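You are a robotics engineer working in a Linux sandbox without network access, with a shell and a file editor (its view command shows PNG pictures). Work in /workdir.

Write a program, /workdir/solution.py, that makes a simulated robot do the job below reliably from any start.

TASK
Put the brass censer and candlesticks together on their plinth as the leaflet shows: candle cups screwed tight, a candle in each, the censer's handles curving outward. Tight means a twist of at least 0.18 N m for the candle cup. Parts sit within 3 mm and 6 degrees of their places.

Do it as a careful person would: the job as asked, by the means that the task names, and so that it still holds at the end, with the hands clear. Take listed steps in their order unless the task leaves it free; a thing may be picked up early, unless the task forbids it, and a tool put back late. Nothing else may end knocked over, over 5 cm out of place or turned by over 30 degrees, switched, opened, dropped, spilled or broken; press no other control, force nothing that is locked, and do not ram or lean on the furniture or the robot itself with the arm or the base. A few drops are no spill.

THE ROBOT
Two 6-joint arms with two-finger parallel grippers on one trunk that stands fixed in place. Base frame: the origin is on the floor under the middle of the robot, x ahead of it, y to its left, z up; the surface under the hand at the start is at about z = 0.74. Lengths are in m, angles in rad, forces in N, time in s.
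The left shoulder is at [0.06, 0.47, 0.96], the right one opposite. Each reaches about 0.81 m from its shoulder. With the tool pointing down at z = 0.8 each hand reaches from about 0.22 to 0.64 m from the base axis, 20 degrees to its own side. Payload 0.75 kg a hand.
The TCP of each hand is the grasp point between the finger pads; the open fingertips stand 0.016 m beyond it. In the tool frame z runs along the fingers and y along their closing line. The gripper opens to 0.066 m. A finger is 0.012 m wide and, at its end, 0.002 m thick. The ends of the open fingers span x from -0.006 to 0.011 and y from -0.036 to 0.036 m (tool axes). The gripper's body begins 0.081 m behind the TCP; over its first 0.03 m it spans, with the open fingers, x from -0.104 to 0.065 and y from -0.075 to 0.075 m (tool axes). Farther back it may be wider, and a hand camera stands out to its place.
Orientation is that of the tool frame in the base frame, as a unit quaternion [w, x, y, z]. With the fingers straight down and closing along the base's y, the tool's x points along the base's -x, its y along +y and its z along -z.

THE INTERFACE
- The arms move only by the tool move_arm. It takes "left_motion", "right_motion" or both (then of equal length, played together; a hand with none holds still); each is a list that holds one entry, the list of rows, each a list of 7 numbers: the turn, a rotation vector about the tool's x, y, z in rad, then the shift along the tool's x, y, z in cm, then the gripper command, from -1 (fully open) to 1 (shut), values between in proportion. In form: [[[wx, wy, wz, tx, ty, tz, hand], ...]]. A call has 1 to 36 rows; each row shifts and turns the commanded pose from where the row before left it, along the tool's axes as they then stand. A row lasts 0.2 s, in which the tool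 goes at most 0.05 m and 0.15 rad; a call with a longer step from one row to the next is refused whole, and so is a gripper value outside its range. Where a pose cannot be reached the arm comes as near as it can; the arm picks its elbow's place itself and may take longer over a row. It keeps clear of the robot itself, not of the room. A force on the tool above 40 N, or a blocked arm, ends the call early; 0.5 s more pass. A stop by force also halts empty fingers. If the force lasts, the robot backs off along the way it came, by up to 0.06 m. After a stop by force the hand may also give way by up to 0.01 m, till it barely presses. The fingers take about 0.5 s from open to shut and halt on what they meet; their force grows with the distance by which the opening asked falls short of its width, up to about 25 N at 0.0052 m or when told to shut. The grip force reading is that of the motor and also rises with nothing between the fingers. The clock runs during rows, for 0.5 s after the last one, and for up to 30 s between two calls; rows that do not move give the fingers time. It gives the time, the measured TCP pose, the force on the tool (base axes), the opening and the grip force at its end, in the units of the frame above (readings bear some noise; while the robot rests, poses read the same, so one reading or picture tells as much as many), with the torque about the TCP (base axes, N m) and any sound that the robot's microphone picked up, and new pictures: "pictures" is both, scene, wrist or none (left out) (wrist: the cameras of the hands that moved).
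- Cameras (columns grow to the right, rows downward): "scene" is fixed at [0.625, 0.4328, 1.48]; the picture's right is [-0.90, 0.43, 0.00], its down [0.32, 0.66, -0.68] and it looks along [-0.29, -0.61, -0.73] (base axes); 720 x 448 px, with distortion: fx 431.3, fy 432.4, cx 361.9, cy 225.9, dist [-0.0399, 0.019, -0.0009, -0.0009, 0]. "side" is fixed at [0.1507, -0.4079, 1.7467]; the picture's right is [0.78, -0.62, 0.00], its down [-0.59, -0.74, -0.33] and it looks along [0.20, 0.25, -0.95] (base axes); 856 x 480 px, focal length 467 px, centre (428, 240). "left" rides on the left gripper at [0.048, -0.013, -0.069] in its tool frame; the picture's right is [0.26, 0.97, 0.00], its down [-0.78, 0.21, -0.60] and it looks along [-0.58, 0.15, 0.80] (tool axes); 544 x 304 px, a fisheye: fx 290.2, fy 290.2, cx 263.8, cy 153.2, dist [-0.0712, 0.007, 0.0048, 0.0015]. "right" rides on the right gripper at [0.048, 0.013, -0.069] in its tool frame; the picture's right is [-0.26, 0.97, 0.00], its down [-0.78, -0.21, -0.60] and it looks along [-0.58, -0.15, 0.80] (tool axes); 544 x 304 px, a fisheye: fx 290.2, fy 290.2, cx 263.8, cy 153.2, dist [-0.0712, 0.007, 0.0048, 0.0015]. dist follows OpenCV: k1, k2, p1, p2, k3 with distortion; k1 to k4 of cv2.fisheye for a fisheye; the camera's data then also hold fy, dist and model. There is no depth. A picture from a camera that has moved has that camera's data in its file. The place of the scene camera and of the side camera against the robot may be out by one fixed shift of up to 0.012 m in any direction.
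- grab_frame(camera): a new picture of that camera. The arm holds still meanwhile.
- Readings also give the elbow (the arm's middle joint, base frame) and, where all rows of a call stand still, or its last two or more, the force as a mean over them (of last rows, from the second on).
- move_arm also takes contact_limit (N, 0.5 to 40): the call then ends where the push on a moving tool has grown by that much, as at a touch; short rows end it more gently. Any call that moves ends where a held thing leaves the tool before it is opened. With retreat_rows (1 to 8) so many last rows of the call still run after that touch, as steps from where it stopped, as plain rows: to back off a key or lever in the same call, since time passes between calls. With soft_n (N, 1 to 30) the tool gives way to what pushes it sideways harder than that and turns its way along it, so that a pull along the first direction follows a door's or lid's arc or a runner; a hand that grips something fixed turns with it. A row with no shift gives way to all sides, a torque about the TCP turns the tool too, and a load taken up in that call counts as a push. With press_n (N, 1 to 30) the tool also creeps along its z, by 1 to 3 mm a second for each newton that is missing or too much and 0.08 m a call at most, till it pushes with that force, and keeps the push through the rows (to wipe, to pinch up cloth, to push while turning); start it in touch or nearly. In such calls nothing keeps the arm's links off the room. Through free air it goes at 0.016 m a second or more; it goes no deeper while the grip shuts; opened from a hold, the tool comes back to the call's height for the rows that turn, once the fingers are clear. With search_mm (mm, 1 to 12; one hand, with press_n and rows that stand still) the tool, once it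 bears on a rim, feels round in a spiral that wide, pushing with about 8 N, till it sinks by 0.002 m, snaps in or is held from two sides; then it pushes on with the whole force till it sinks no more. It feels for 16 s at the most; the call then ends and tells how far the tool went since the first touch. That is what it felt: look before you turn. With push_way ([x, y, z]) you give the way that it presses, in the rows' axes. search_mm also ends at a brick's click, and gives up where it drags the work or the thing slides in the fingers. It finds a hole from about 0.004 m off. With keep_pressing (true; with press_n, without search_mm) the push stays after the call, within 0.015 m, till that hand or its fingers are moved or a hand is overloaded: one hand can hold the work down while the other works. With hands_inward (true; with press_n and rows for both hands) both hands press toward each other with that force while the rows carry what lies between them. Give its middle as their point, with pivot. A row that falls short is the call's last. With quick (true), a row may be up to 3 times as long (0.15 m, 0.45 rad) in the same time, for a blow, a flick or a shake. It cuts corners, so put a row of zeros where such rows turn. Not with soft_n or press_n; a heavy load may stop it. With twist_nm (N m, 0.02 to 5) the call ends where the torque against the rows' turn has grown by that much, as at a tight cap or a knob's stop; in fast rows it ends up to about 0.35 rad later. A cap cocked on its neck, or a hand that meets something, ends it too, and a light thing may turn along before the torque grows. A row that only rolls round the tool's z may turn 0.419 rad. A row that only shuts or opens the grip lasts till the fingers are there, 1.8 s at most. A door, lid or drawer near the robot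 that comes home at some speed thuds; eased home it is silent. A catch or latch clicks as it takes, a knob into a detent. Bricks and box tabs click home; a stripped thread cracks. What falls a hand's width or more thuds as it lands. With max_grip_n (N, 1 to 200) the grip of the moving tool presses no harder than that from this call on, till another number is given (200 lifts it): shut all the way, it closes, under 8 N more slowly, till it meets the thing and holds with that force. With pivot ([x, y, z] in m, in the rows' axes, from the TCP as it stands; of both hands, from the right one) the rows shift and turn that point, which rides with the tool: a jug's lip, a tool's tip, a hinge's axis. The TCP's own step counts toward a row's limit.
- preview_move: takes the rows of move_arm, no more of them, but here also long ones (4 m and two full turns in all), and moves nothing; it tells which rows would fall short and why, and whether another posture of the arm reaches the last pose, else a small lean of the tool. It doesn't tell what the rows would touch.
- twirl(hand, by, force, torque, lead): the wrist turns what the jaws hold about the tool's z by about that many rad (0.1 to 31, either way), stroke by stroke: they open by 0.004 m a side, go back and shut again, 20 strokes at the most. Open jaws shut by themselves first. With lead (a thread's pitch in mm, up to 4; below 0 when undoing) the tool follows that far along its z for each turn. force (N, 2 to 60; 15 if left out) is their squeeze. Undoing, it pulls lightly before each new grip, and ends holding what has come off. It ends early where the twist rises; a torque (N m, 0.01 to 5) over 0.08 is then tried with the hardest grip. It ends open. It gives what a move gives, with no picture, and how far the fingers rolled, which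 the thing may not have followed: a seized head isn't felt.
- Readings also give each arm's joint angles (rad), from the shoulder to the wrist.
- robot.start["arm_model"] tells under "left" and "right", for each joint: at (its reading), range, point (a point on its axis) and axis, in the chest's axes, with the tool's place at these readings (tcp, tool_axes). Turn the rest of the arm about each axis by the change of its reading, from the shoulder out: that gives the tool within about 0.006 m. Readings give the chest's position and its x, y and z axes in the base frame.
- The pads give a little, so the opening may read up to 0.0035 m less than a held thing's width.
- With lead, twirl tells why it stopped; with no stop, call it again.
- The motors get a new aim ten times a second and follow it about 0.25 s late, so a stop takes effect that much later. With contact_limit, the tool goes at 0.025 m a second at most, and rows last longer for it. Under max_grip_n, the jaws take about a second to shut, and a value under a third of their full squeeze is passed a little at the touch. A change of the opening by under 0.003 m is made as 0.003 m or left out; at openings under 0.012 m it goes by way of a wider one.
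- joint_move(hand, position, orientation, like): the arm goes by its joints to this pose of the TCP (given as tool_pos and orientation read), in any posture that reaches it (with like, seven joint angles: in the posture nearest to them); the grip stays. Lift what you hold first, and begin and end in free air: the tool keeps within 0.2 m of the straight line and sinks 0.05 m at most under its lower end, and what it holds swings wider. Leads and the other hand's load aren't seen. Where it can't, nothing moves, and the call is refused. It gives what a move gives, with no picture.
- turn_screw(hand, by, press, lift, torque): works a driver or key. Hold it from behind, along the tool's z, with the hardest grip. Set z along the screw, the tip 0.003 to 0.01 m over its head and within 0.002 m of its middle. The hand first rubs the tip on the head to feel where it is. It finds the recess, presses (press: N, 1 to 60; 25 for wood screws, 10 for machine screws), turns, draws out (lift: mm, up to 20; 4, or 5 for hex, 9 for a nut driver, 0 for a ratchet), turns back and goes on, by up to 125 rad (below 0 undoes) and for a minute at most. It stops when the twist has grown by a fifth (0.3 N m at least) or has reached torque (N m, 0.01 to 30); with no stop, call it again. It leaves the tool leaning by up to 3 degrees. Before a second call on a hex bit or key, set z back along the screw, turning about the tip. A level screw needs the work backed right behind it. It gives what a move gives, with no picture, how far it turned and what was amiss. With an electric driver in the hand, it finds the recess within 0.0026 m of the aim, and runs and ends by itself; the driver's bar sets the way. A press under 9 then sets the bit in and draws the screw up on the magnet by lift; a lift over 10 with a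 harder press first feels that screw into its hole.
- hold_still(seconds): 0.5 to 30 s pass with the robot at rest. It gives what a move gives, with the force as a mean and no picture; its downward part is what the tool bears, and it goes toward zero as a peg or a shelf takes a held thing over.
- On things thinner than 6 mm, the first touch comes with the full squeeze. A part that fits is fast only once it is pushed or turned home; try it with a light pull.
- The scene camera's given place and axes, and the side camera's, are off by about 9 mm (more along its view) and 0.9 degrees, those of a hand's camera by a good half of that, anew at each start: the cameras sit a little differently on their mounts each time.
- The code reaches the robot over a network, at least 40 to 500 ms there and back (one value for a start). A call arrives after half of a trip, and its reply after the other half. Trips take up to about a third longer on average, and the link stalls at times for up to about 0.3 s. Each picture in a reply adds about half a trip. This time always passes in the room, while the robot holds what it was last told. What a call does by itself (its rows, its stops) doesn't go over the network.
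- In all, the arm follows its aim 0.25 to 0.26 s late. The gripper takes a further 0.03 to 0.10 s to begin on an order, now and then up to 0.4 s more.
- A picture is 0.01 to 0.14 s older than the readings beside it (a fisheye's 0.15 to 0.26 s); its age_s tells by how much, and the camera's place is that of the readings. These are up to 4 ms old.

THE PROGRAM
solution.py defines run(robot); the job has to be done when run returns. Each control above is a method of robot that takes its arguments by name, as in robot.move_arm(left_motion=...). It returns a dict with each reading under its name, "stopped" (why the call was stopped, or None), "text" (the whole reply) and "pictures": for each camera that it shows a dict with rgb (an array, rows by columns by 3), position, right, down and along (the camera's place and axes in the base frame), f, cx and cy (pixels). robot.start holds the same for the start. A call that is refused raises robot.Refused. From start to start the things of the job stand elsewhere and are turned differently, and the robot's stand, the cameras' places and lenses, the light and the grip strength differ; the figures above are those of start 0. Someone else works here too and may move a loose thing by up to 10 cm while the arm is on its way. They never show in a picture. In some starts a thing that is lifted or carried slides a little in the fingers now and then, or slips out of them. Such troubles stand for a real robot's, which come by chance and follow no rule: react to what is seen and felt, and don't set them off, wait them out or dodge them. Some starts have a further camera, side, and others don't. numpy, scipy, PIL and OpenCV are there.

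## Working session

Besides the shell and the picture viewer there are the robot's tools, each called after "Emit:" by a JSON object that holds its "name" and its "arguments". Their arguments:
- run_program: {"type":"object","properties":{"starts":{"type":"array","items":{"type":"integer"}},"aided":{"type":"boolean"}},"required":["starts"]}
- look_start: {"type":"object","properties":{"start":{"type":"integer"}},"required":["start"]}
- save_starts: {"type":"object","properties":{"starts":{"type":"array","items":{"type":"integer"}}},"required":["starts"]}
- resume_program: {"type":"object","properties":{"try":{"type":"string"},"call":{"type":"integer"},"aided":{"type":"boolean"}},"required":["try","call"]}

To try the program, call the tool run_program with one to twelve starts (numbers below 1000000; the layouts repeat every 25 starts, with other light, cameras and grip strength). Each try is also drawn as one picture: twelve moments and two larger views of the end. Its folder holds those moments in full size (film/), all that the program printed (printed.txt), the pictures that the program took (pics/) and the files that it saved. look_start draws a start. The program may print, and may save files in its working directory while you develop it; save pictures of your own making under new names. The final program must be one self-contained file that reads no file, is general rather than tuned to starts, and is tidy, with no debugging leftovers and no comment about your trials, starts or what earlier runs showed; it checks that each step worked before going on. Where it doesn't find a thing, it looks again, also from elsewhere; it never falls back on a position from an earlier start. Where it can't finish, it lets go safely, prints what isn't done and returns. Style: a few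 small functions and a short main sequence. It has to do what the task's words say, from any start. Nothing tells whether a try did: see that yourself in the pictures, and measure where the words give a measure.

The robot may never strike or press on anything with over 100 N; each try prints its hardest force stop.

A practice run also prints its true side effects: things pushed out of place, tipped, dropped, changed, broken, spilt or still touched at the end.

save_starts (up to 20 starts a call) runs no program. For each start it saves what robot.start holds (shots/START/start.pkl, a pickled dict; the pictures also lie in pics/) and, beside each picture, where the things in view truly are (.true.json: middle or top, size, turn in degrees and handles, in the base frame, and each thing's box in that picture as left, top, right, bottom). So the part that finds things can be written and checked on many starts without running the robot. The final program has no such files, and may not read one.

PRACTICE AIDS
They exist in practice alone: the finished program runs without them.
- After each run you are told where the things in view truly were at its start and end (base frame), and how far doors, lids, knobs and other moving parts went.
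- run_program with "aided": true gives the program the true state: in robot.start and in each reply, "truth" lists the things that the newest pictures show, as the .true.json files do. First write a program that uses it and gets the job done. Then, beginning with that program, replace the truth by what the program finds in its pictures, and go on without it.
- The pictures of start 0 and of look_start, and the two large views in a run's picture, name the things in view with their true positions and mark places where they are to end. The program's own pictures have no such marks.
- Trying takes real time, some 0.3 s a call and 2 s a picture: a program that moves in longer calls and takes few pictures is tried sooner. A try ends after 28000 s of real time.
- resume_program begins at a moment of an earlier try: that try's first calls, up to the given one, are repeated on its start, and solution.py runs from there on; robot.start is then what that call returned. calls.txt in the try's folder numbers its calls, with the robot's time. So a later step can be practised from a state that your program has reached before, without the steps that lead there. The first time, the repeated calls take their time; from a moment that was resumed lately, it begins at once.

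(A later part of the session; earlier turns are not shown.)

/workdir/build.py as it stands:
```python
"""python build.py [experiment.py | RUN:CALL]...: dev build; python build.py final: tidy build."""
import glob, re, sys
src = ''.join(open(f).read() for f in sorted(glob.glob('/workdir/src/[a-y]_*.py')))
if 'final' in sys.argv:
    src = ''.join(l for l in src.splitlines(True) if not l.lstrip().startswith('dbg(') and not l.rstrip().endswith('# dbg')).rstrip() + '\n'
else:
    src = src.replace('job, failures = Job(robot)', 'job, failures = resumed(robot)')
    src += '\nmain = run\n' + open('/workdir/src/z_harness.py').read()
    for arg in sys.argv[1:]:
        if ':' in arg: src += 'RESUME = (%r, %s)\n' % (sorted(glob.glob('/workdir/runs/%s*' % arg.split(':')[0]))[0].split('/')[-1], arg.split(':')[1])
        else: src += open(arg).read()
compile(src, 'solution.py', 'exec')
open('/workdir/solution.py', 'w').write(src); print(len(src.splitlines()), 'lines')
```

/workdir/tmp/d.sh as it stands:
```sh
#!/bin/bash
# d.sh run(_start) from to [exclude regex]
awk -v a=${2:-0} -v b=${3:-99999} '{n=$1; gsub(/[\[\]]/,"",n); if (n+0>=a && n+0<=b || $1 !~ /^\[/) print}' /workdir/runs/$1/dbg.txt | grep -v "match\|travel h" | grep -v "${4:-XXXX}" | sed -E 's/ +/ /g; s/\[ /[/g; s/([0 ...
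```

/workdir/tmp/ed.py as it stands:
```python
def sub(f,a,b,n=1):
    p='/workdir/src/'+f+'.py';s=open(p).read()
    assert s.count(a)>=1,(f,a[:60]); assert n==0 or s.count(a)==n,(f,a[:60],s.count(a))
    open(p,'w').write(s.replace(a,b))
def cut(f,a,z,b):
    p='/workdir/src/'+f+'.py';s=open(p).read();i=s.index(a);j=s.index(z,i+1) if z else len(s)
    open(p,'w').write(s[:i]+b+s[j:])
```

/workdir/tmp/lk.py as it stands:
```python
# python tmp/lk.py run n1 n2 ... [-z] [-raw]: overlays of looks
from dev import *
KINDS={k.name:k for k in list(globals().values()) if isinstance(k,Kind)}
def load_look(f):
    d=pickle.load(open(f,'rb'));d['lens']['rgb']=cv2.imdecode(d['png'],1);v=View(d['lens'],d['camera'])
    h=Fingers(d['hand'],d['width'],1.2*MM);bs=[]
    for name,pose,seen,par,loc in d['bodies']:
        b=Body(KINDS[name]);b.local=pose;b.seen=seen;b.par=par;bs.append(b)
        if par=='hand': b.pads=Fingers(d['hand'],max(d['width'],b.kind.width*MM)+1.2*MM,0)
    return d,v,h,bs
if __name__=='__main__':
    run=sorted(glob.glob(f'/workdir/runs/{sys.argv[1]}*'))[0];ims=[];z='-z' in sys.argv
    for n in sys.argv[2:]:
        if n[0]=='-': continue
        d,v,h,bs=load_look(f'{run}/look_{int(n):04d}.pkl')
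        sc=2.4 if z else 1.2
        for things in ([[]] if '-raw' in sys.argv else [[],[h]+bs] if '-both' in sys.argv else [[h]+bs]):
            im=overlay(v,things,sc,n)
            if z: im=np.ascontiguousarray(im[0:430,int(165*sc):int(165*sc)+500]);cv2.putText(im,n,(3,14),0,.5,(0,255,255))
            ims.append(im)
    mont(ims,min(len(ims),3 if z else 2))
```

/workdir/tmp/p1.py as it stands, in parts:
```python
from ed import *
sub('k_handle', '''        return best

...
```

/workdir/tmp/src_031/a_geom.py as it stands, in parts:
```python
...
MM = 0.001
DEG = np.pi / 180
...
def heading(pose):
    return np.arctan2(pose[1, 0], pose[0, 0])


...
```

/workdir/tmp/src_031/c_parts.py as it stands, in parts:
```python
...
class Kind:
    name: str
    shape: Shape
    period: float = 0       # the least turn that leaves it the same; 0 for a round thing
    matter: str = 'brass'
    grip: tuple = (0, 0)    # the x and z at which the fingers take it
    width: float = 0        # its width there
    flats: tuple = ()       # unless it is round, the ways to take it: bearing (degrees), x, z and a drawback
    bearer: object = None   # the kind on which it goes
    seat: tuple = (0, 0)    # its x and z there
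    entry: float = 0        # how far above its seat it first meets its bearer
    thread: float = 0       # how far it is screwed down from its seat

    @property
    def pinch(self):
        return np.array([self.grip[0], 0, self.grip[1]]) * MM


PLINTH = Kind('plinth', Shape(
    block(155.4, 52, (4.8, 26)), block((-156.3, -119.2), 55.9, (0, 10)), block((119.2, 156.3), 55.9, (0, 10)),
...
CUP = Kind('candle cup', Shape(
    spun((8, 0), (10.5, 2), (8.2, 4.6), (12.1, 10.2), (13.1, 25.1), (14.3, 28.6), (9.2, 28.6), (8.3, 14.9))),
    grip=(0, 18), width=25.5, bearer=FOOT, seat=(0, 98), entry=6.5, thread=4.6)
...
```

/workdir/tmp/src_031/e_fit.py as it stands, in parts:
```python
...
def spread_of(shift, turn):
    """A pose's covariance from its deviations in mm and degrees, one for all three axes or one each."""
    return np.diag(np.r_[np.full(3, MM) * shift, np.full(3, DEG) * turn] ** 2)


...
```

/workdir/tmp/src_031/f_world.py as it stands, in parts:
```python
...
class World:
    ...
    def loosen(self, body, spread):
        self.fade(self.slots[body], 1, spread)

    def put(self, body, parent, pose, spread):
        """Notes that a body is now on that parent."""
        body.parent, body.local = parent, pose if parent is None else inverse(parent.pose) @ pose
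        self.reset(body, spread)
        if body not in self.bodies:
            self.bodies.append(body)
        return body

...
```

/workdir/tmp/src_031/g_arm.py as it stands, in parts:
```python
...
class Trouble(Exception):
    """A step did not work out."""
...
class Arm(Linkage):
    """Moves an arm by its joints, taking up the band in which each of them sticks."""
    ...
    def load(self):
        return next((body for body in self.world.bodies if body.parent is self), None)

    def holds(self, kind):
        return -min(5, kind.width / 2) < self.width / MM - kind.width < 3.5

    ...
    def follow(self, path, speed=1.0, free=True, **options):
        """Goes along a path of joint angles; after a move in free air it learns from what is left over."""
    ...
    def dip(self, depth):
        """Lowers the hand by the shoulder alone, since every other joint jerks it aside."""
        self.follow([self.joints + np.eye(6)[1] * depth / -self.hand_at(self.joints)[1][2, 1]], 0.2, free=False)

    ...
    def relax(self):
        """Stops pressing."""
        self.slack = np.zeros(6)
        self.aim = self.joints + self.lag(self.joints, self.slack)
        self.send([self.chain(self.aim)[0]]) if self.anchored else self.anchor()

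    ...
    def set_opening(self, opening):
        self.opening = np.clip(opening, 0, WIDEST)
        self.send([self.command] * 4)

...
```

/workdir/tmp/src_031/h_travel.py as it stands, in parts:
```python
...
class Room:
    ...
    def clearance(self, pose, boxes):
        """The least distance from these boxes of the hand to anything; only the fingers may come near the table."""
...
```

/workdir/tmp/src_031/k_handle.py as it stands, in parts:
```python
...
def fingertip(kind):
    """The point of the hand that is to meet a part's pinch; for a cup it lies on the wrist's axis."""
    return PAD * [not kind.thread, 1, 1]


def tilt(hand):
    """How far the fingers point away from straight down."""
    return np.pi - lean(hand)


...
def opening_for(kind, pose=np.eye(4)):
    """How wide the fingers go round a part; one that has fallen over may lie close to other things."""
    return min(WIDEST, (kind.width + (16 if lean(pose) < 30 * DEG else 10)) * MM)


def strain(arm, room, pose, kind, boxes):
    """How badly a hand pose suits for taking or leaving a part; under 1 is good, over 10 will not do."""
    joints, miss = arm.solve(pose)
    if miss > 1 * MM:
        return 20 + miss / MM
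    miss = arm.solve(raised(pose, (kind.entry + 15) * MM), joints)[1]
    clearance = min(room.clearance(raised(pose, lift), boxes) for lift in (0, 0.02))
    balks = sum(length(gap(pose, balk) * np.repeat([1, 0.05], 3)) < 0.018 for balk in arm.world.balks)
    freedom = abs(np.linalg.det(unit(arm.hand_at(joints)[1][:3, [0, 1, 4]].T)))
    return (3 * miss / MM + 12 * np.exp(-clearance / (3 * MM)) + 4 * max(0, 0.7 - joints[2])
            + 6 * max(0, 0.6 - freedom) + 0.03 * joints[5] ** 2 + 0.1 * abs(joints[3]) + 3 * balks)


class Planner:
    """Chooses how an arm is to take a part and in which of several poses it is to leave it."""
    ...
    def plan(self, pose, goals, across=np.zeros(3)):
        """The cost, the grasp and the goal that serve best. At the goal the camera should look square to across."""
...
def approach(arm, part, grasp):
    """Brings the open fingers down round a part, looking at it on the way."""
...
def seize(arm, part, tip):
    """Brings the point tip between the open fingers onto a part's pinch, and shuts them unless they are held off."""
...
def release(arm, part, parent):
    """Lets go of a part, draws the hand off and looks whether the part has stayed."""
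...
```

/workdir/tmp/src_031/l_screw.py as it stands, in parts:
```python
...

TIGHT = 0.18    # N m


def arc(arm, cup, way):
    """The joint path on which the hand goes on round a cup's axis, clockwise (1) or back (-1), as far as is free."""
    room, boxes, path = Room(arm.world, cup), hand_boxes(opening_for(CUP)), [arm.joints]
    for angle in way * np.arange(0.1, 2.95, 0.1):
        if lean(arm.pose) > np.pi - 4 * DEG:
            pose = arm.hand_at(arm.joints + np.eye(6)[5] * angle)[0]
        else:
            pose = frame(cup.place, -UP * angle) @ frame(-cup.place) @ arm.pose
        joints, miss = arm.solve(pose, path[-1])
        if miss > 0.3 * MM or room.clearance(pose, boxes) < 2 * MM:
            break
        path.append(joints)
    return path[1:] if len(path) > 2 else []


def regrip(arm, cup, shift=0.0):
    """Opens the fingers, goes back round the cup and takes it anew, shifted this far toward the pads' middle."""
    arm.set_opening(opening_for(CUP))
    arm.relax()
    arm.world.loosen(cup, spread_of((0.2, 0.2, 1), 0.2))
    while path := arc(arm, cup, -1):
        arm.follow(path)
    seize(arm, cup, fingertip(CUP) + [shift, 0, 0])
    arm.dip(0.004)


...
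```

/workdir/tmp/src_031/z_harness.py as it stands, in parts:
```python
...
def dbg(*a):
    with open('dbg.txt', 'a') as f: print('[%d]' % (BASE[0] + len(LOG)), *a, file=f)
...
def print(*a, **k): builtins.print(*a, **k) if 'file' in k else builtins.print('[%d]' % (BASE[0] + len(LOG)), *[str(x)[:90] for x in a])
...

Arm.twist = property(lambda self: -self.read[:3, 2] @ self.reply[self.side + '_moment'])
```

```bash
cd /workdir/tmp; cat > p.py <<'E'
from ed import *
sub('l_screw','def arc(arm, cup, way):','def arc(arm, cup, step):')
sub('l_screw','''on round a cup's axis, clockwise (1) or back (-1), as far as is free."""''','''round a cup's axis, clockwise or back, as far as is free."""''')
sub('l_screw','for angle in way * np.arange(0.1, 2.95, 0.1):','for angle in np.arange(step, np.sign(step) * 2.93, step):')
sub('l_screw','''        if miss > 0.3 * MM or room.clearance(pose, boxes) < 2 * MM:
''','''        stretched = joints[2] < min(0.62, path[-1][2] - 0.001)
        if miss > 0.3 * MM or stretched or room.clearance(pose, boxes) < 2 * MM:
''')
sub('l_screw','''TIGHT = 0.18    # N m
''','''TIGHT = 0.18                        # N m
FIRM = np.array([2, 0, 0]) * MM     # how far off the wrist's axis, toward the pads' middle, a caught cup is held
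''')
cut('l_screw','def regrip(',None,'''def regrip(arm, cup, caught):
    """Opens the fingers, goes back round the cup and takes it anew."""
    arm.set_opening(opening_for(CUP))
    arm.relax()
    arm.world.loosen(cup, spread_of((0.2, 0.2, 1), 0.2))
    while path := arc(arm, cup, -0.1):
        arm.follow(path)
    seize(arm, cup, fingertip(CUP) + FIRM * caught)
    arm.dip(0.004)


def run_down(arm, cup, drags):
    """Turns a cup on as far as the hand can go; tells by how many turns, and whether it has caught.

    The twist that the wrist reads while the cup runs freely is added to drags.
    """
    turns, caught = 0, False
    while not caught and (path := arc(arm, cup, 0.1)):
        before = heading(arm.pose)
        caught = not arm.follow(path, 0.5, free=False, twist_nm=0.1)
        turns += (before - heading(arm.pose) + 0.1) % (2 * np.pi) / (2 * np.pi)
        drags += [] if caught else [arm.twist]
        dbg('stroke %d%% turns' % (100 * turns), caught, round(arm.twist * 100), round(arm.width / MM, 1), arm.joints, cup.local[:3, 3] * 1000)
    return turns, caught


def wrench(arm, cup, wanted, drag):
    """Turns a caught cup slowly on, at last in small steps, till it resists with the twist wanted; gives the most."""
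    path, most = arc(arm, cup, 0.05), 0
    for steps in [path[:8] or [arm.joints]] + [[joints] for joints in path[8:14]]:
        stopped = not arm.follow(steps, 0.2, free=False, twist_nm=wanted)
        most = max(most, wanted if stopped else arm.twist - drag - 0.01)
        dbg('firm', stopped, round(wanted * 100), round(arm.twist * 100), round(drag * 100), round(arm.width / MM, 1), round(arm.joints[5], 2))
        if most >= wanted:
            break
    return most


def tighten(arm, cup, foot, caught):
    """Screws down the cup between the fingers, stroke by stroke, till a slow turn meets the twist of a tight one."""
    arm.world.put(cup, foot, cup.pose, spread_of(0.5, 0.5))
    arm.dip(0.004)
    turns, drags, margin = 0, [0.08], 0.04
    while turns < 9:
        if not caught:
            stroke, caught = run_down(arm, cup, drags)
        elif (twist := wrench(arm, cup, TIGHT + margin, np.median(drags))) < TIGHT + margin:
            stroke, caught = 0.4, twist > 0.11
            margin = max(0.01, margin - 0.01 * caught)
        else:
            return
        turns += max(stroke, 0.1)
        regrip(arm, cup, caught)
    raise Trouble('the candle cup does not get tight')


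def screw_on(arm, cup, foot):
    """Takes hold of a cup that sits on its rod, unless it is in the hand, screws it tight and lets go."""
    if anew := arm.load is None:
        grasp = Planner(arm, cup).plan(cup.pose, [cup.pose])[1]
        approach(arm, cup, grasp)
        seize(arm, cup, fingertip(CUP) + FIRM)
    tighten(arm, cup, foot, anew)
    release(arm, cup, foot)


''')
sub('g_arm','''    def holds(self, kind):''','''    @property
    def twist(self):
        """The torque against the wrist's roll, with the joint's own friction."""
        return -self.read[:3, 2] @ self.reply[self.side + '_moment']

    def holds(self, kind):''')
sub('z_harness','''
Arm.twist = property(lambda self: -self.read[:3, 2] @ self.reply[self.side + '_moment'])
''','')
sub('k_handle','''    return (3 * miss / MM + 12 * np.exp(-clearance / (3 * MM)) + 4 * max(0, 0.7 - joints[2])
''','''    stretch = 2 * (1 - joints[2]) if kind.thread and tilt(pose) > 4 * DEG else 0.7 - joints[2]
    return (3 * miss / MM + 12 * np.exp(-clearance / (3 * MM)) + 4 * max(0, stretch)
''')
E
python p.py; cd ..; python build.py; tmp/d.sh 031_start167 320 560 "look \|line\|down\|state" | cut -c1-120;  tmp/d.sh 031_start167 790 900 "look \|line\|down\|state" | cut -c1-120; tmp/d.sh 031_start167 1180 1250 "line\|state" | cut -c1-120
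```

```text
2142 lines
[320] lowered lid 0 [-0.9 -0.2 0.6 -0.0 0.3 0.2 ]
[324] left lid True [-0.9 -0.1 0.7] 0.2
[324] plan finial cost 0.3 0 0 lid
[334] pick off [0.3 0.2 0.9]
[336] closed 18.9 33.4
[339] in hand True [0.1 -0.1 -0.8 0.0 -0.3 -0.0] 18.9
[340] STOP move_arm stopped in row 9 (right hand): the held thing left the tool; the commanded pose is now the measured 
[340] SOUND thud
[340] DROP finial [304.5 -552.9 913.9]
[340] TROUBLE the finial has left the fingers
[363] examined finial [334.5 -609.2] merit 63 [342.1 -604.2 755.6] lean 101
[363] plan finial cost 2.3 18 80 lid
[373] pick off [2.0 -0.3 9.5]
[375] pick off [5.4 -3.3 9.0]
[377] pick off [6.1 -3.6 8.8 ]
[379] pick off [6.1 -3.7 8.2]
[380] closed 30.8 0.1
[380] TROUBLE the finial is not between the fingers
[401] examined finial [342.5 -615.1] merit 58 [349.3 -609.5 754.3] lean 93
[401] plan finial cost 2.0 1 90 lid
[411] pick off [1.2 -0.2 7.2]
[413] pick off [4.0 -2.1 7.0]
[415] pick off [4.9 -3.2 6.3 ]
[417] pick off [5.2 -3.4 6.1]
[418] closed 30.4 0.0
[418] TROUBLE the finial is not between the fingers
[439] examined finial [354.6 -630.3] merit 60 [361.4 -623.0 754.7] lean 93
[439] plan finial cost 2.0 20 70 lid
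[449] pick off [1.7 -1.6 5.7]
[451] pick off [2.5 -1.3 5.0]
[453] pick off [2.4 -1.5 4.9]
[455] pick off [2.1 -1.6 5.1]
[457] closed 17.1 32.7
[459] STOP move_arm stopped in row 5 (right hand): the held thing left the tool; the commanded pose is now the measured 
[459] DROP finial [365.2 -628.7 772.1]
[459] TROUBLE the finial has left the fingers
[482] examined finial [383.6 -634. ] merit 63 [387.2 -624.4 755.2] lean 93
[482] plan finial cost 1.9 21 70 lid
[492] pick off [2.3 -2.2 4.4]
[495] pick off [1.8 -2.1 3.9]
[500] pick off [1.9 -1.8 3.0]
[505] pick off [0.3 -1.5 2.2 ]
[507] closed 0.0 25.3
[507] TROUBLE the finial is not between the fingers
[529] examined finial [424.4 -616.8] merit 64 [432.7 -615.2 754.3] lean 93
[529] plan finial cost 1.9 2 90 lid
[540] pick off [0.4 0.0 1.2]
[542] closed 18.9 33.6
[545] in hand True [0.8 -0.0 -0.8 0.0 0.8 0.6 ] 18.9
[802] pick off [1.0 -0.3 1.2]
[804] closed 25.5 33.1
[807] in hand True [-0.7 0.0 0.2 -0.1 -0.1 0. ] 25.2
[809] STOP move_arm stopped in row 9 (left hand): the held thing left the tool; the commanded pose is now the measured o
[809] DROP stem [413.3 53.9 805.5]
[809] TROUBLE the stem has left the fingers
[832] examined stem [442.6 108.8] merit 57 [437.9 133.5 757.9 ] lean 91
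[832] near left stem cost 13.0 (0, 11, array([0.2, -0.0, 0.7]))
[842] pick off [2.0 0.1 10.2]
[844] pick off [1.9 0.2 8.8]
[846] pick off [1.7 0.3 7.1 ]
[848] pick off [1.7 0.1 6.7]
[849] closed 37.8 0.1
[849] TROUBLE the stem is not between the fingers
[870] examined stem [433.7 163.3] merit 28 [436.0 168.5 743.3] lean 31
[887] examined stem [447.2 74.7] merit 52 [454.7 123.4 757.9] lean 92
[887] near left stem cost 13.2 (2, 11, array([0.2, -0.0, 0.7]))
[1180] closed 55.3 33.0
[1181] look r [0.4 -0. 0.3 0.1 0.1 0.1] pan+75/68
[1183] look r [0.3 -0.6 0.3 0.1 0.3 -0.1] pan+79/86
[1183] in hand True [0.2 0.0 -0.3 -0.5 0.1 0.0] 55.3
[1188] look r [-0.6 1.3 0.8 -0. 0.3 0.1] lid+77/83 pan+80/97 foot+71/78 pan+73/89 fini+65/47
[1190] look r [-0.5 0. 0.6 -0. 0. -0.1] lid+71/89 bowl+73/98 pan+79/96 foot+78/70 pan+71/81 fini+68/54
[1192] look r [-0.3 0.6 -0.5 -0.2 -0.1 0.1] lid+75/83 bowl+71/94 foot+79/71 pan+73/83 fini+70/47
[1194] look r [0.4 0.2 0.2 -0. 0. -0. ] lid+74/82 bowl+76/94 foot+80/74 pan+74/84 fini+65/45
[1199] down 0 2 [-0.1 0.6 19.6 -0.3 0.4 0.0]
[1200] down 0 2 [-0.8 -0.0 15.0 -0.6 0.8 0.1 ]
[1201] down 0 2 [-0.1 0.4 12.9 0.0 -0.1 0.1]
[1202] down 1 2 [0.3 0.8 12.7 0.2 -0.3 -0.3]
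[1203] down 2 2 [0.5 1.0 12.3 0.4 -0.3 -0.3]
[1204] STOP move_arm stopped in row 2 (right hand): it sank and bears again, or is held from two sides; the commanded po
[1204] SEARCH drip pan [[0.0, -0.0, -0.0]]
[1204] down 0 1 [0.5 0.6 2.5 0.2 -0.1 -0.4]
[1206] down 1 1 [1.0 0.8 2.4 0.3 -0.2 -0.4 ]
[1207] down 2 1 [0.9 0.9 2.5 0.3 -0.2 -0.4 ]
[1209] look r [0. 0.8 0.8 -0.3 0.2 0.1] lid+68/83 bowl+73/87 foot+73/40 pan+73/88
[1209] lowered drip pan 0 [0.7 1.4 3.5 -0.0 0.1 -0.4]
[1211] look r [-0.2 0.1 0.3 -0. 0. 0. ] lid+75/78 bowl+75/89 pede+73/41 foot+76/43 pan+77/86
[1213] look r [-0.3 -0.4 0.2 0.1 0. 0.1] lid+79/90 bowl+79/92 pede+78/79 pan+82/95 foot+75/65 pan+77/84 fini+67/51
[1213] left drip pan True [0.7 1.2 3.8 ] 0.8
[1213] TROUBLE the drip pan does not sit in its place
[1213] plan drip pan cost 0.2 1 0 candlestick foot
[1218] look r [-0.2 -0.4 0.9 0.1 0. 0. ] lid+80/96 bowl+75/97 foot+76/83 pan+79/92
[1220] look r [-0.3 0.4 -0.1 -0.1 -0.1 0. ] lid+80/91 bowl+76/95 foot+77/83 pan+77/88 fini+77/98
[1222] look r [-0.4 0.1 0.1 0. -0.1 -0. ] lid+80/93 bowl+77/90 foot+75/60 pan+75/86 fini+74/67
[1224] look r [-0.3 0.1 0.1 0. -0. 0. ] lid+76/94 bowl+75/86 foot+74/69 pan+75/86
[1224] pick off [0.4 -0.4 0.3]
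[1226] closed 57.0 33.1
[1227] look r [-0.1 0.2 0.3 -0. 0. 0. ] lid+78/98 bowl+76/83 foot+77/53 pan+74/89
[1229] look r [-0.4 -0. -0.2 0.1 -0.1 0. ] lid+85/96 bowl+71/89 foot+80/75 pan+70/79
[1229] in hand True [-0.2 -0.0 -0.1 -0.1 -0.1 0. ] 57.0
[1234] look r [0.1 0.3 0.7 -0. 0.1 0. ] lid+73/77 pan+81/98 foot+72/82 pan+75/86 fini+67/67
[1236] look r [-0.1 0.2 0.1 -0.1 0.1 0.1] lid+76/86 bowl+72/86 pan+81/96 foot+79/59 pan+72/74 fini+67/47
[1238] look r [-0.1 0.4 0.1 -0.1 -0. -0.1] lid+76/78 bowl+74/96 pan+78/91 foot+78/68 pan+74/80 fini+67/44
[1240] look r [-0. 0.1 -0. -0. -0. -0. ] lid+74/79 bowl+70/92 foot+78/72 pan+74/80 fini+66/50
[1243] down 0 2 [0.1 -0. 22.0 0.1 0.1 -0.0]
[1244] down 0 2 [-0.4 -0.3 19.2 -0.0 0.4 -0.1]
[1245] down 0 2 [-0.7 -0.5 17.8 -0.1 0.6 -0.1]
[1246] down 0 2 [-0.2 -0.4 13.5 -0.1 0.1 -0.1]
[1247] down 1 2 [0.6 0.0 12.5 0.0 -0.2 0.2]
[1248] down 0 2 [-0.6 0.4 7.3 0.3 -0.2 0.1]
[1249] down 0 2 [-0.4 0.4 4.4 0.2 -0.3 0.1]
[1250] down 0 2 [-0.0 0.2 3.0 0.2 -0.3 0.0]
```

```bash
cd /workdir; tmp/d.sh 031_start167 363 380 | cut -c1-120; cd tmp; python ov.py 031_start167:369,371,373,379,409,411,449,505; cat ov.py
```

```text
[363] look r [-1.1 0. 0.8 -0.2 -0.3 0.2] 
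[363] examined finial [334.5 -609.2] merit 63 [342.1 -604.2 755.6] lean 101
[363] plan finial cost 2.3 18 80 lid
[367] look r [-0. 0.7 0.5 -0.1 -0.1 -0.3] fini+67/92
[369] look r [-0. -0.3 -0.3 0. -0.1 0. ] fini+62/87
[371] look r [0.5 -0.2 -0.6 0. -0. 0. ] fini+62/80
[373] look r [-1.7 1.2 -0.2 0. -0. 0. ] fini+58/81
[373] pick off [2.0 -0.3 9.5]
[375] look r [0. 0. 0. 0. 0. 0.] fini!13/3
[375] pick off [5.4 -3.3 9.0]
[377] look r [0. 0. 0. 0. 0. 0.] fini!18/2
[377] pick off [6.1 -3.6 8.8 ]
[379] look r [0. 0. 0. 0. 0. 0.] fini!18/3
[379] pick off [6.1 -3.7 8.2]
[380] closed 30.8 0.1
[380] TROUBLE the finial is not between the fingers
[380] state saved finial
from lk import *
ims=[]
for a in sys.argv[1:]:
  r,ns=a.split(':');run=sorted(glob.glob(f'/workdir/runs/{r}*'))[0];fs=sorted(glob.glob(run+'/look_*.pkl'))
  for n in ns.split(','):
    f=[f for f in fs if int(f[-8:-4])<=int(n)][-1];d,v,h,bs=load_look(f);ims.append(overlay(v,[h]+bs,.9,f[-8:-4]))
mont(ims,3)
```

View /workdir/tmp/a.png

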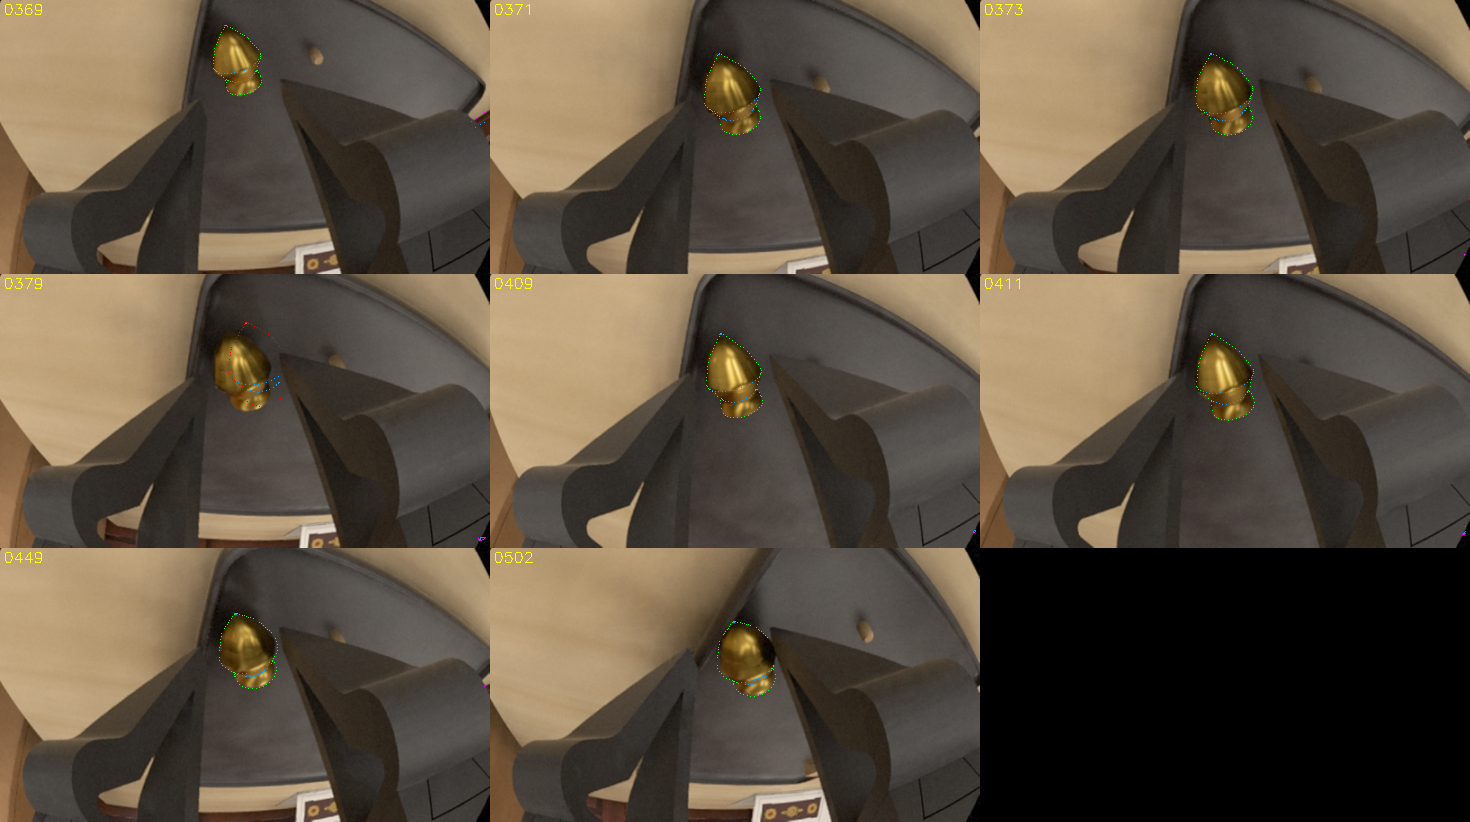

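```bash
cd /workdir; tmp/d.sh 031_start167 887 935 "line\|state\|down\|look"| cut -c1-120; grep -c "not between" runs/0{23,24,26,27,28,29,31}*/dbg.txt | grep -v ":0" | sed 's/runs.//; s/.dbg.txt//' | tr '\n' ' '; cd tmp; python ov.py 031_start167:820,832,838,842,848,887,895,899,905
```

```text
[887] examined stem [447.2 74.7] merit 52 [454.7 123.4 757.9] lean 92
[887] near left stem cost 13.2 (2, 11, array([0.2, -0.0, 0.7]))
[901] pick off [-0.9 -0.9 -0.9]
[903] closed 25.5 32.8
[906] in hand True [1.3 0.5 -0.6 0.0 0.8 -1.7] 25.2
[930] lowered stem 0 [-1.1 0.8 -0.3 0.8 0.1 -0.2]
[934] plan stem cost 4.0 33 62 candlestick foot
024_start5:2 027_start124:1 027_start125:1 027_start133:4 028_start143:1 028_start144:1 028_start145:1 029_start143:6 031_start160:1 031_start167:4 
```

View /workdir/tmp/a.png

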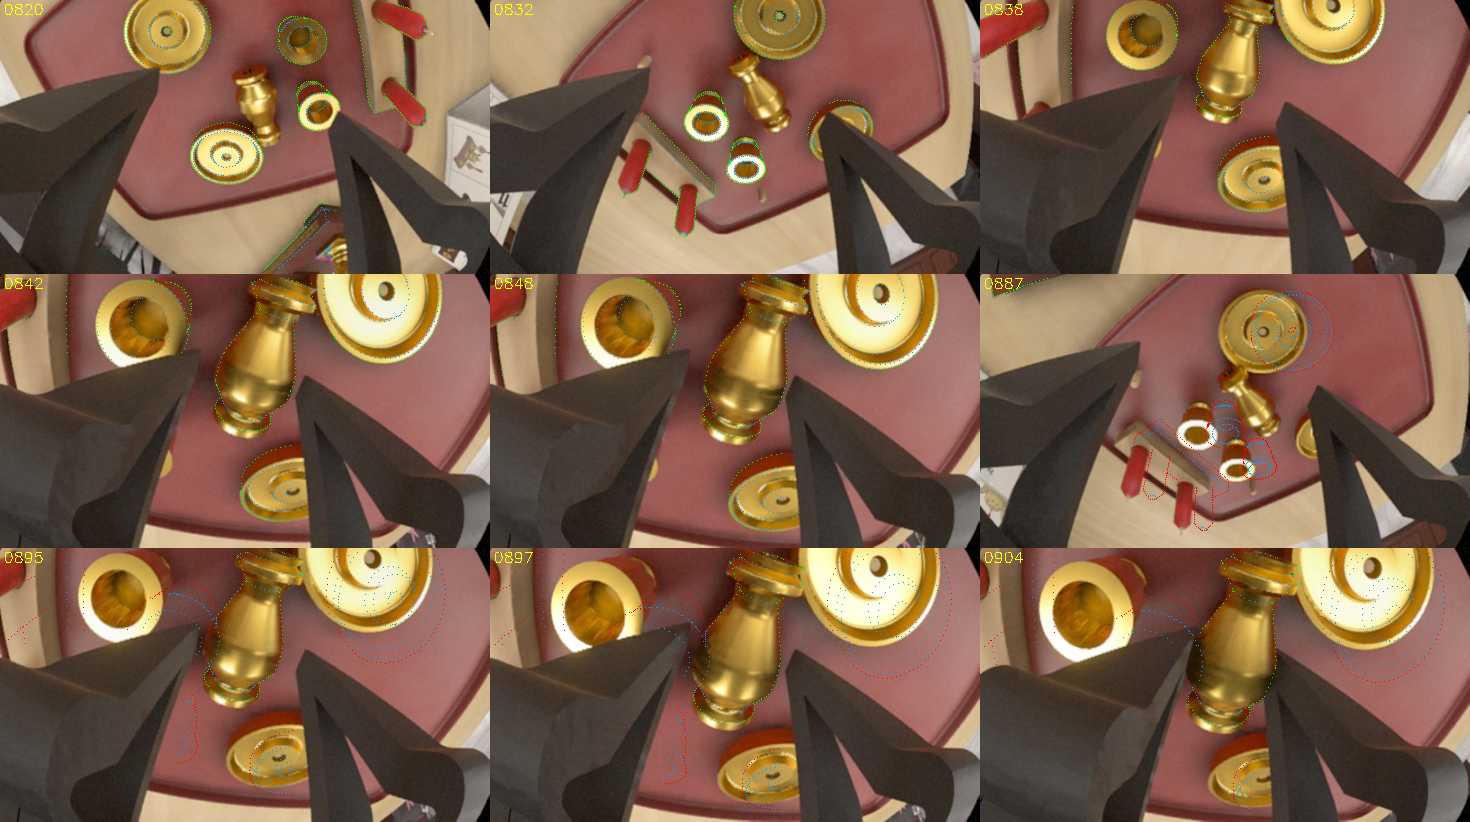

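```bash
cd /workdir; python - <<'E'
import glob,re,numpy as np,collections
D=collections.defaultdict(list)
for f in sorted(glob.glob('/workdir/runs/031*/dbg.txt')+glob.glob('/workdir/runs/027*/dbg.txt')):
    for m in re.finditer(r'\] left (.*?) (True|False|None) \[(.*?)\] ([\d.]+)',open(f).read()):
        D[m[1]].append([*map(float,m[3].split()),float(m[4])])
for k,v in D.items():
    v=np.array(v);print('%-17s n%d z mean %.1f sd %.1f min %.1f max %.1f | xy p90 %.1f max %.1f | lean max %.1f'%(k,len(v),v[:,2].mean(),v[:,2].std(),v[:,2].min(),v[:,2].max(),np.percentile(np.hypot(*v[:,:2].T),90),np.hypot(*v[:,:2].T).max(),v[:,3].max()))
E
tmp/d.sh 031_start167 1250 1260 "line\|look"; grep -h "lowered" runs/031*/dbg.txt | sed -E 's/\[[0-9]+\] lowered (.*) ([0-9]+) \[.*/\1 \2/' | sort | uniq -c | tr '\n' ';'; grep -h "ASTRAY\|REFUSED" runs/031*/dbg.txt | cut -c1-100; grep -h "travel h" runs/031*/dbg.txt | awk '$NF<22' | wc -l;  grep -H "travel h" runs/031*/dbg.txt | awk '$NF<15' | cut -c14-| head -20
```

```text
pedestal          n22 z mean -1.3 sd 1.0 min -2.7 max 0.5 | xy p90 1.7 max 2.0 | lean max 1.4
bowl              n22 z mean -0.0 sd 0.9 min -2.2 max 1.2 | xy p90 1.9 max 2.2 | lean max 0.9
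handle            n44 z mean -0.1 sd 0.9 min -2.1 max 1.8 | xy p90 1.5 max 2.6 | lean max 3.4
lid               n22 z mean 0.3 sd 0.8 min -1.5 max 2.9 | xy p90 1.5 max 1.8 | lean max 1.5
finial            n21 z mean 0.3 sd 0.7 min -1.6 max 1.8 | xy p90 2.0 max 2.3 | lean max 5.1
candlestick foot  n42 z mean 1.0 sd 0.8 min -0.8 max 3.3 | xy p90 1.0 max 1.4 | lean max 1.0
stem              n42 z mean 1.2 sd 0.6 min -0.3 max 2.8 | xy p90 1.2 max 1.9 | lean max 2.5
drip pan          n43 z mean 1.5 sd 0.9 min -0.2 max 3.8 | xy p90 1.4 max 1.6 | lean max 1.2
candle cup        n38 z mean -3.1 sd 0.7 min -4.4 max -1.1 | xy p90 1.8 max 2.6 | lean max 1.7
candle            n38 z mean 1.1 sd 0.8 min -0.7 max 3.4 | xy p90 1.6 max 2.6 | lean max 1.5
[1250] down 0 2 [-0.0 0.2 3.0 0.2 -0.3 0.0]
[1251] down 1 2 [0.0 0.1 2.9 0.2 -0.3 0.0]
[1252] down 2 2 [0.1 -0.0 2.6 0.3 -0.3 -0.1]
[1254] lowered drip pan 0 [0.5 0.3 3.2 0.3 -0.1 -0.1]
[1258] left drip pan True [0.2 0.2 3.5] 0.7
[1258] state saved candle cup
[1258] near left candle cup cost 1.5 (0, 0, array([0.2, -0.0, 0.7]))
     12 bowl 0;      2 bowl 1;      1 bowl 2;      1 bowl 3;      1 bowl 4;     44 candle 0;      3 candle 1;     46 candle cup 0;     40 candlestick foot 0;      4 candlestick foot 1;      2 candlestick foot 2;      1 candlestick foot 3;     46 drip pan 0;      3 drip pan 1;      1 drip pan 2;     12 finial 0;      4 finial 1;      1 finial 2;      1 finial 3;     24 handle 0;      3 handle 1;     12 lid 0;      1 lid 1;     12 pedestal 0;      6 pedestal 1;      1 pedestal 10;      1 pedestal 11;      1 pedestal 12;      1 pedestal 13;      3 pedestal 2;      2 pedestal 3;      1 pedestal 4;      1 pedestal 5;      1 pedestal 6;      1 pedestal 7;      1 pedestal 8;      1 pedestal 9;     48 stem 0;[1377] ASTRAY [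 -2.   -30.85  79.    -2.   -43.54  -1.85]
4
t163/dbg.txt:[984] travel height 1.300 took 1.105 clear -54
t163/dbg.txt:[989] travel height 1.301 took 1.103 clear -54
t163/dbg.txt:[1508] travel height 1.309 took 1.114 clear -94
t163/dbg.txt:[1513] travel height 1.310 took 1.115 clear -94
```

```bash
cd /workdir; grep -H "lowered .* \([3-9]\|1[0-9]\) \[" runs/031*/dbg.txt | sed -E 's/ +/ /g' | cut -c14-100; tmp/d.sh 031_start163 970 1000 "line\|down"; tmp/d.sh 031_start163 1495 1520 | cut -c1-100; python - <<'E'
import pickle,numpy as np
s,L=pickle.load(open('/workdir/runs/031_start163/log.pkl','rb'))
for i in list(range(982,994))+list(range(1506,1518)):
    n,k,r=L[i]; print(i+1,n[:5],np.round(r['right_tool_pos'],3),np.round(r['right_joint angles'],2),np.round(r['left_tool_pos'],2))
E
```

```text
t160/dbg.txt:[433] lowered finial 3 [ 0.94 -0.16 -1.25 0.28 -0.42 0.01]
t164/dbg.txt:[261] lowered bowl 3 [-0.3 0.72 11.39 0.13 0.39 -0.09]
t164/dbg.txt:[275] lowered bowl 4 [-0.5 1.89 0.62 -0.14 -0.13 0.13]
t165/dbg.txt:[186] lowered pedestal 3 [ 0.56 -0.43 -1.19 -0.35 0.72 -0.12]
t165/dbg.txt:[571] lowered candlestick foot 3 [-0.65 0.37 0.75 -0.13 0.07 0.04]
t168/dbg.txt:[207] lowered pedestal 3 [-1.22 1. 3.51 0.01 0.29 0.52]
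t168/dbg.txt:[219] lowered pedestal 4 [-0.97 -0.41 4.32 -0. 0.12 -0.23]
t168/dbg.txt:[235] lowered pedestal 5 [ 0.77 -0.65 3.66 -0. 0.06 0.45]
t168/dbg.txt:[250] lowered pedestal 6 [ 0.24 0.59 3.09 0.02 0.25 -0.12]
t168/dbg.txt:[264] lowered pedestal 7 [-0.05 0.67 3.38 0.64 -0.43 0.42]
t168/dbg.txt:[281] lowered pedestal 8 [ 1.77 -0.26 3.6 -0.28 0.71 0.03]
t168/dbg.txt:[291] lowered pedestal 9 [ 0.17 0.48 3.6 0.04 -0.04 -0.08]
t168/dbg.txt:[305] lowered pedestal 10 [ 1.26 0.1 -0.08 0.51 0.14 0.28]
t168/dbg.txt:[319] lowered pedestal 11 [-1.63 1.04 3.78 -0.44 0.49 0.23]
t168/dbg.txt:[332] lowered pedestal 12 [-0.44 -2.23 4.32 0.04 0.06 -0.13]
t168/dbg.txt:[346] lowered pedestal 13 [ 0.31 -0.21 -1.4 -0.58 0.33 0.11]
[970] look r [-0.1 -0.2 0.1 0. 0. 0. ] cup+69/63
[972] look r [-0.1 -0.1 0.1 0. -0. 0. ] cup+71/69
[972] pick off [-0.3 -0.2 1.0]
[974] closed 25.2 24.4
[975] look r [0. 0. 0. 0. 0. 0.] cup+65/52
[977] look r [-0.1 -0.4 -0.4 -0.1 0.1 -0.1] cup+70/53
[977] in hand True [-0.1 -0.0 -0.1 0.3 0.9 -0.0] 25.2
[978] STOP move_arm stopped in row 8 (right hand): the held thing left the tool; the commanded pose is now the measured one
[978] SOUND thud
[978] DROP candle cup [298.7 67.2 908.4]
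[978] TROUBLE the candle cup has left the fingers
[979] state saved candle cup
[989] look l [0. 0. 0. 0. 0. 0.] 
[993] look l [0.4 -0.1 -0.1 0.7 0. -0. ] bowl+67/90 pan+77/71
[997] look l [-0.2 -1.8 -0.1 0.4 -0.9 -0.6] 
[1498] look r [0.3 2.8 1.5 -0.3 0.2 -0.4] lid+66/67 bowl+67/79 fini+80/91 hand+81/97 hand+76/76 pan+
[1503] look r [0.5 0.7 0.2 -0.3 0.1 0.2] lid+75/92 bowl+76/89 fini+76/96 hand+81/88 hand+75/87 pan+6
[1508] look r [0.6 1.4 0.3 -0.2 0.1 -0.2] lid+78/88 bowl+74/94 fini+76/90 hand+72/66 pan+72/95 foot+
[1513] look r [0.1 0.1 0.7 0.4 -0. 0.1] pan+78/39 cand+84/74
[1517] look r [0.6 1.9 -0.2 -0.5 0.2 0.1] lid+73/95 pede+82/94 bowl+74/97 hand+77/85 hand+73/98 foot
983 joint [ 0.323 -0.391  0.972] [ 0.24 -0.22  0.    2.11  0.08  1.27  0.25] [0.34 0.27 0.98]
984 move_ [ 0.32  -0.389  0.972] [ 0.24 -0.22  0.    2.11  0.08  1.28  0.26] [0.34 0.27 0.98]
985 move_ [ 0.32  -0.389  0.972] [ 0.24 -0.22  0.    2.11  0.08  1.28  0.26] [0.34 0.27 1.1 ]
986 move_ [ 0.32  -0.389  0.971] [ 0.25 -0.22  0.    2.11  0.08  1.28  0.26] [0.2  0.14 1.1 ]
987 joint [ 0.32  -0.389  0.971] [ 0.25 -0.22  0.    2.11  0.08  1.28  0.26] [0.2  0.14 1.1 ]
988 move_ [ 0.32  -0.389  0.971] [ 0.25 -0.22  0.    2.11  0.08  1.28  0.26] [0.2  0.14 1.1 ]
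989 move_ [ 0.32  -0.389  0.971] [ 0.25 -0.22  0.    2.11  0.08  1.28  0.26] [0.2  0.14 1.1 ]
990 move_ [ 0.32  -0.389  0.97 ] [ 0.25 -0.22  0.    2.11  0.08  1.28  0.26] [0.26 0.   1.1 ]
991 joint [ 0.32  -0.389  0.97 ] [ 0.25 -0.22  0.    2.11  0.08  1.28  0.26] [0.26 0.   1.1 ]
992 move_ [ 0.32  -0.389  0.97 ] [ 0.25 -0.22  0.    2.11  0.08  1.28  0.26] [0.26 0.   0.97]
993 move_ [ 0.32  -0.389  0.97 ] [ 0.25 -0.22  0.    2.11  0.08  1.28  0.26] [0.26 0.   0.97]
994 move_ [ 0.32  -0.389  0.97 ] [ 0.25 -0.21  0.    2.11  0.08  1.28  0.26] [0.34 0.11 0.97]
1507 move_ [ 0.319 -0.231  0.98 ] [0.7  0.02 0.   1.82 0.08 1.32 0.01] [0.34 0.28 0.97]
1508 move_ [ 0.32  -0.231  0.981] [0.7  0.02 0.   1.82 0.08 1.32 0.01] [0.34 0.28 0.97]
1509 move_ [ 0.317 -0.232  1.115] [ 0.7  -0.01  0.    1.4   0.08  1.76  0.02] [0.34 0.28 0.97]
1510 move_ [ 0.142 -0.326  1.113] [ 0.97 -0.61  0.    1.94  0.07  1.83  0.07] [0.34 0.28 0.97]
1511 joint [ 0.141 -0.326  1.113] [ 0.97 -0.61  0.    1.94  0.07  1.83  0.07] [0.34 0.28 0.97]
1512 move_ [ 0.144 -0.324  1.114] [ 0.96 -0.6   0.    1.93  0.08  1.83  0.06] [0.34 0.28 0.97]
1513 move_ [ 0.144 -0.324  1.113] [ 0.96 -0.6   0.    1.93  0.08  1.83  0.05] [0.34 0.28 0.97]
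1514 move_ [ 0.426 -0.233  1.112] [0.55 0.35 0.   0.92 0.07 1.91 0.  ] [0.34 0.28 0.97]
1515 joint [ 0.426 -0.233  1.113] [0.55 0.35 0.   0.92 0.07 1.91 0.  ] [0.34 0.28 0.97]
1516 move_ [ 0.426 -0.23   0.978] [0.55 0.31 0.   1.43 0.07 1.44 0.01] [0.34 0.28 0.97]
1517 move_ [ 0.426 -0.23   0.978] [0.55 0.31 0.   1.43 0.07 1.44 0.01] [0.34 0.28 0.97]
1518 move_ [ 0.32  -0.391  0.976] [ 0.23 -0.23  0.    2.11  0.09  1.29  0.24] [0.34 0.28 0.97]
```

```bash
cd /workdir; tmp/d.sh 031_start168 140 352 "line" | cut -c1-100 | awk '/down/{d=$0;next} /lowered/{print d} !/look/{print} /look/{if(NR%6==0)print}' | head -70; cd tmp; python ov.py 031_start168:160,200,207,264,305,346
```

```text
[143] pick off [-0.3 -0.6 1. ]
[145] closed 15.7 30.0
[148] in hand True [-1.1 -0.2 0.0 0.1 0.4 0.5] 15.7
[153] look r [-0.3 -0.4 0.9 0.3 0. 0. ] pede+72/81
[168] down 2 0 [0.2 -0.9 3.9 0.0 -0.0 -0.3]
[170] lowered pedestal 0 [0.5 -1.2 3.9 0.2 -0.0 -0.3]
[181] down 2 0 [-0.0 -1.4 3.9 -0.0 0.2 -0.1]
[183] lowered pedestal 1 [0.2 -1.9 3.9 -0.2 0.6 -0.1]
[194] down 2 0 [-0.9 -1.7 4.1 -0.1 0.2 0.0]
[196] lowered pedestal 2 [-0.3 -0.8 4.0 -0. 0.0 0.3]
[198] look r [-0.3 0.2 0.1 0. 0.1 -0. ] pede+77/72
[207] look r [-0. 0.1 0. 0.1 -0. -0.1] plin+85/97 pede+70/70
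[205] down 2 0 [-1.3 0.6 3.5 -0.0 0.2 0.3 ]
[207] lowered pedestal 3 [-1.2 1. 3.5 0.0 0.2 0.5]
[217] down 2 0 [-0.7 -0.5 4.1 0.0 0.0 -0.2]
[219] lowered pedestal 4 [-0.9 -0.4 4.3 -0. 0.1 -0.2]
[233] down 2 0 [-0.0 -0.6 3.6 -0.1 0.0 0.3]
[235] lowered pedestal 5 [0.7 -0.6 3.6 -0. 0.0 0.4]
[248] down 2 0 [-0.1 1. 3.3 0.1 0.2 -0.2]
[250] lowered pedestal 6 [0.2 0.5 3.0 0.0 0.2 -0.1]
[252] look r [0. 0. 0.1 0.1 -0. -0. ] pede+77/75
[264] look r [-0. -0.3 -0. 0.1 -0. -0. ] plin+84/96 pede+73/74
[262] down 2 0 [-0.3 0.4 3.7 0.4 -0.2 0.3]
[264] lowered pedestal 7 [-0.0 0.6 3.3 0.6 -0.4 0.4]
[279] down 2 0 [1.2 -0.5 3.1 -0.4 0.8 -0.0]
[281] lowered pedestal 8 [1.7 -0.2 3.6 -0.2 0.7 0.0]
[289] down 2 0 [-0.2 0.6 3.4 0.2 -0.1 -0.1]
[291] lowered pedestal 9 [0.1 0.4 3.6 0.0 -0.0 -0.0]
[295] look r [0.4 -0.2 0. 0. 0. -0. ] plin+83/94 pede+77/75
[303] down 2 0 [1.4 -0.5 3.2 0.1 0.2 0.3]
[305] lowered pedestal 10 [1.2 0.1 -0.0 0.5 0.1 0.2]
[319] look r [-0.3 -0.1 -0.1 -0. -0. -0. ] plin+84/95 pede+68/70
[317] down 2 0 [-1.7 1.1 4.0 -0.5 0.5 0.1]
[319] lowered pedestal 11 [-1.6 1.0 3.7 -0.4 0.4 0.2]
[330] down 2 0 [-0.9 -1.9 4.4 0.1 0.0 -0.0]
[332] lowered pedestal 12 [-0.4 -2.2 4.3 0.0 0.0 -0.1]
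[344] down 2 0 [-0.1 -0.2 -1.7 -0.5 0.2 0.2]
[346] lowered pedestal 13 [0.3 -0.2 -1.4 -0.5 0.3 0.1]
[348] look r [-0.1 0.1 0.1 0. -0.1 -0. ] plin+83/97 pede+75/54
[350] left pedestal True [0.6 -0.0 -1.8 ] 0.9
[350] state saved bowl
[350] plan bowl cost 0.1 0 0 pedestal
```

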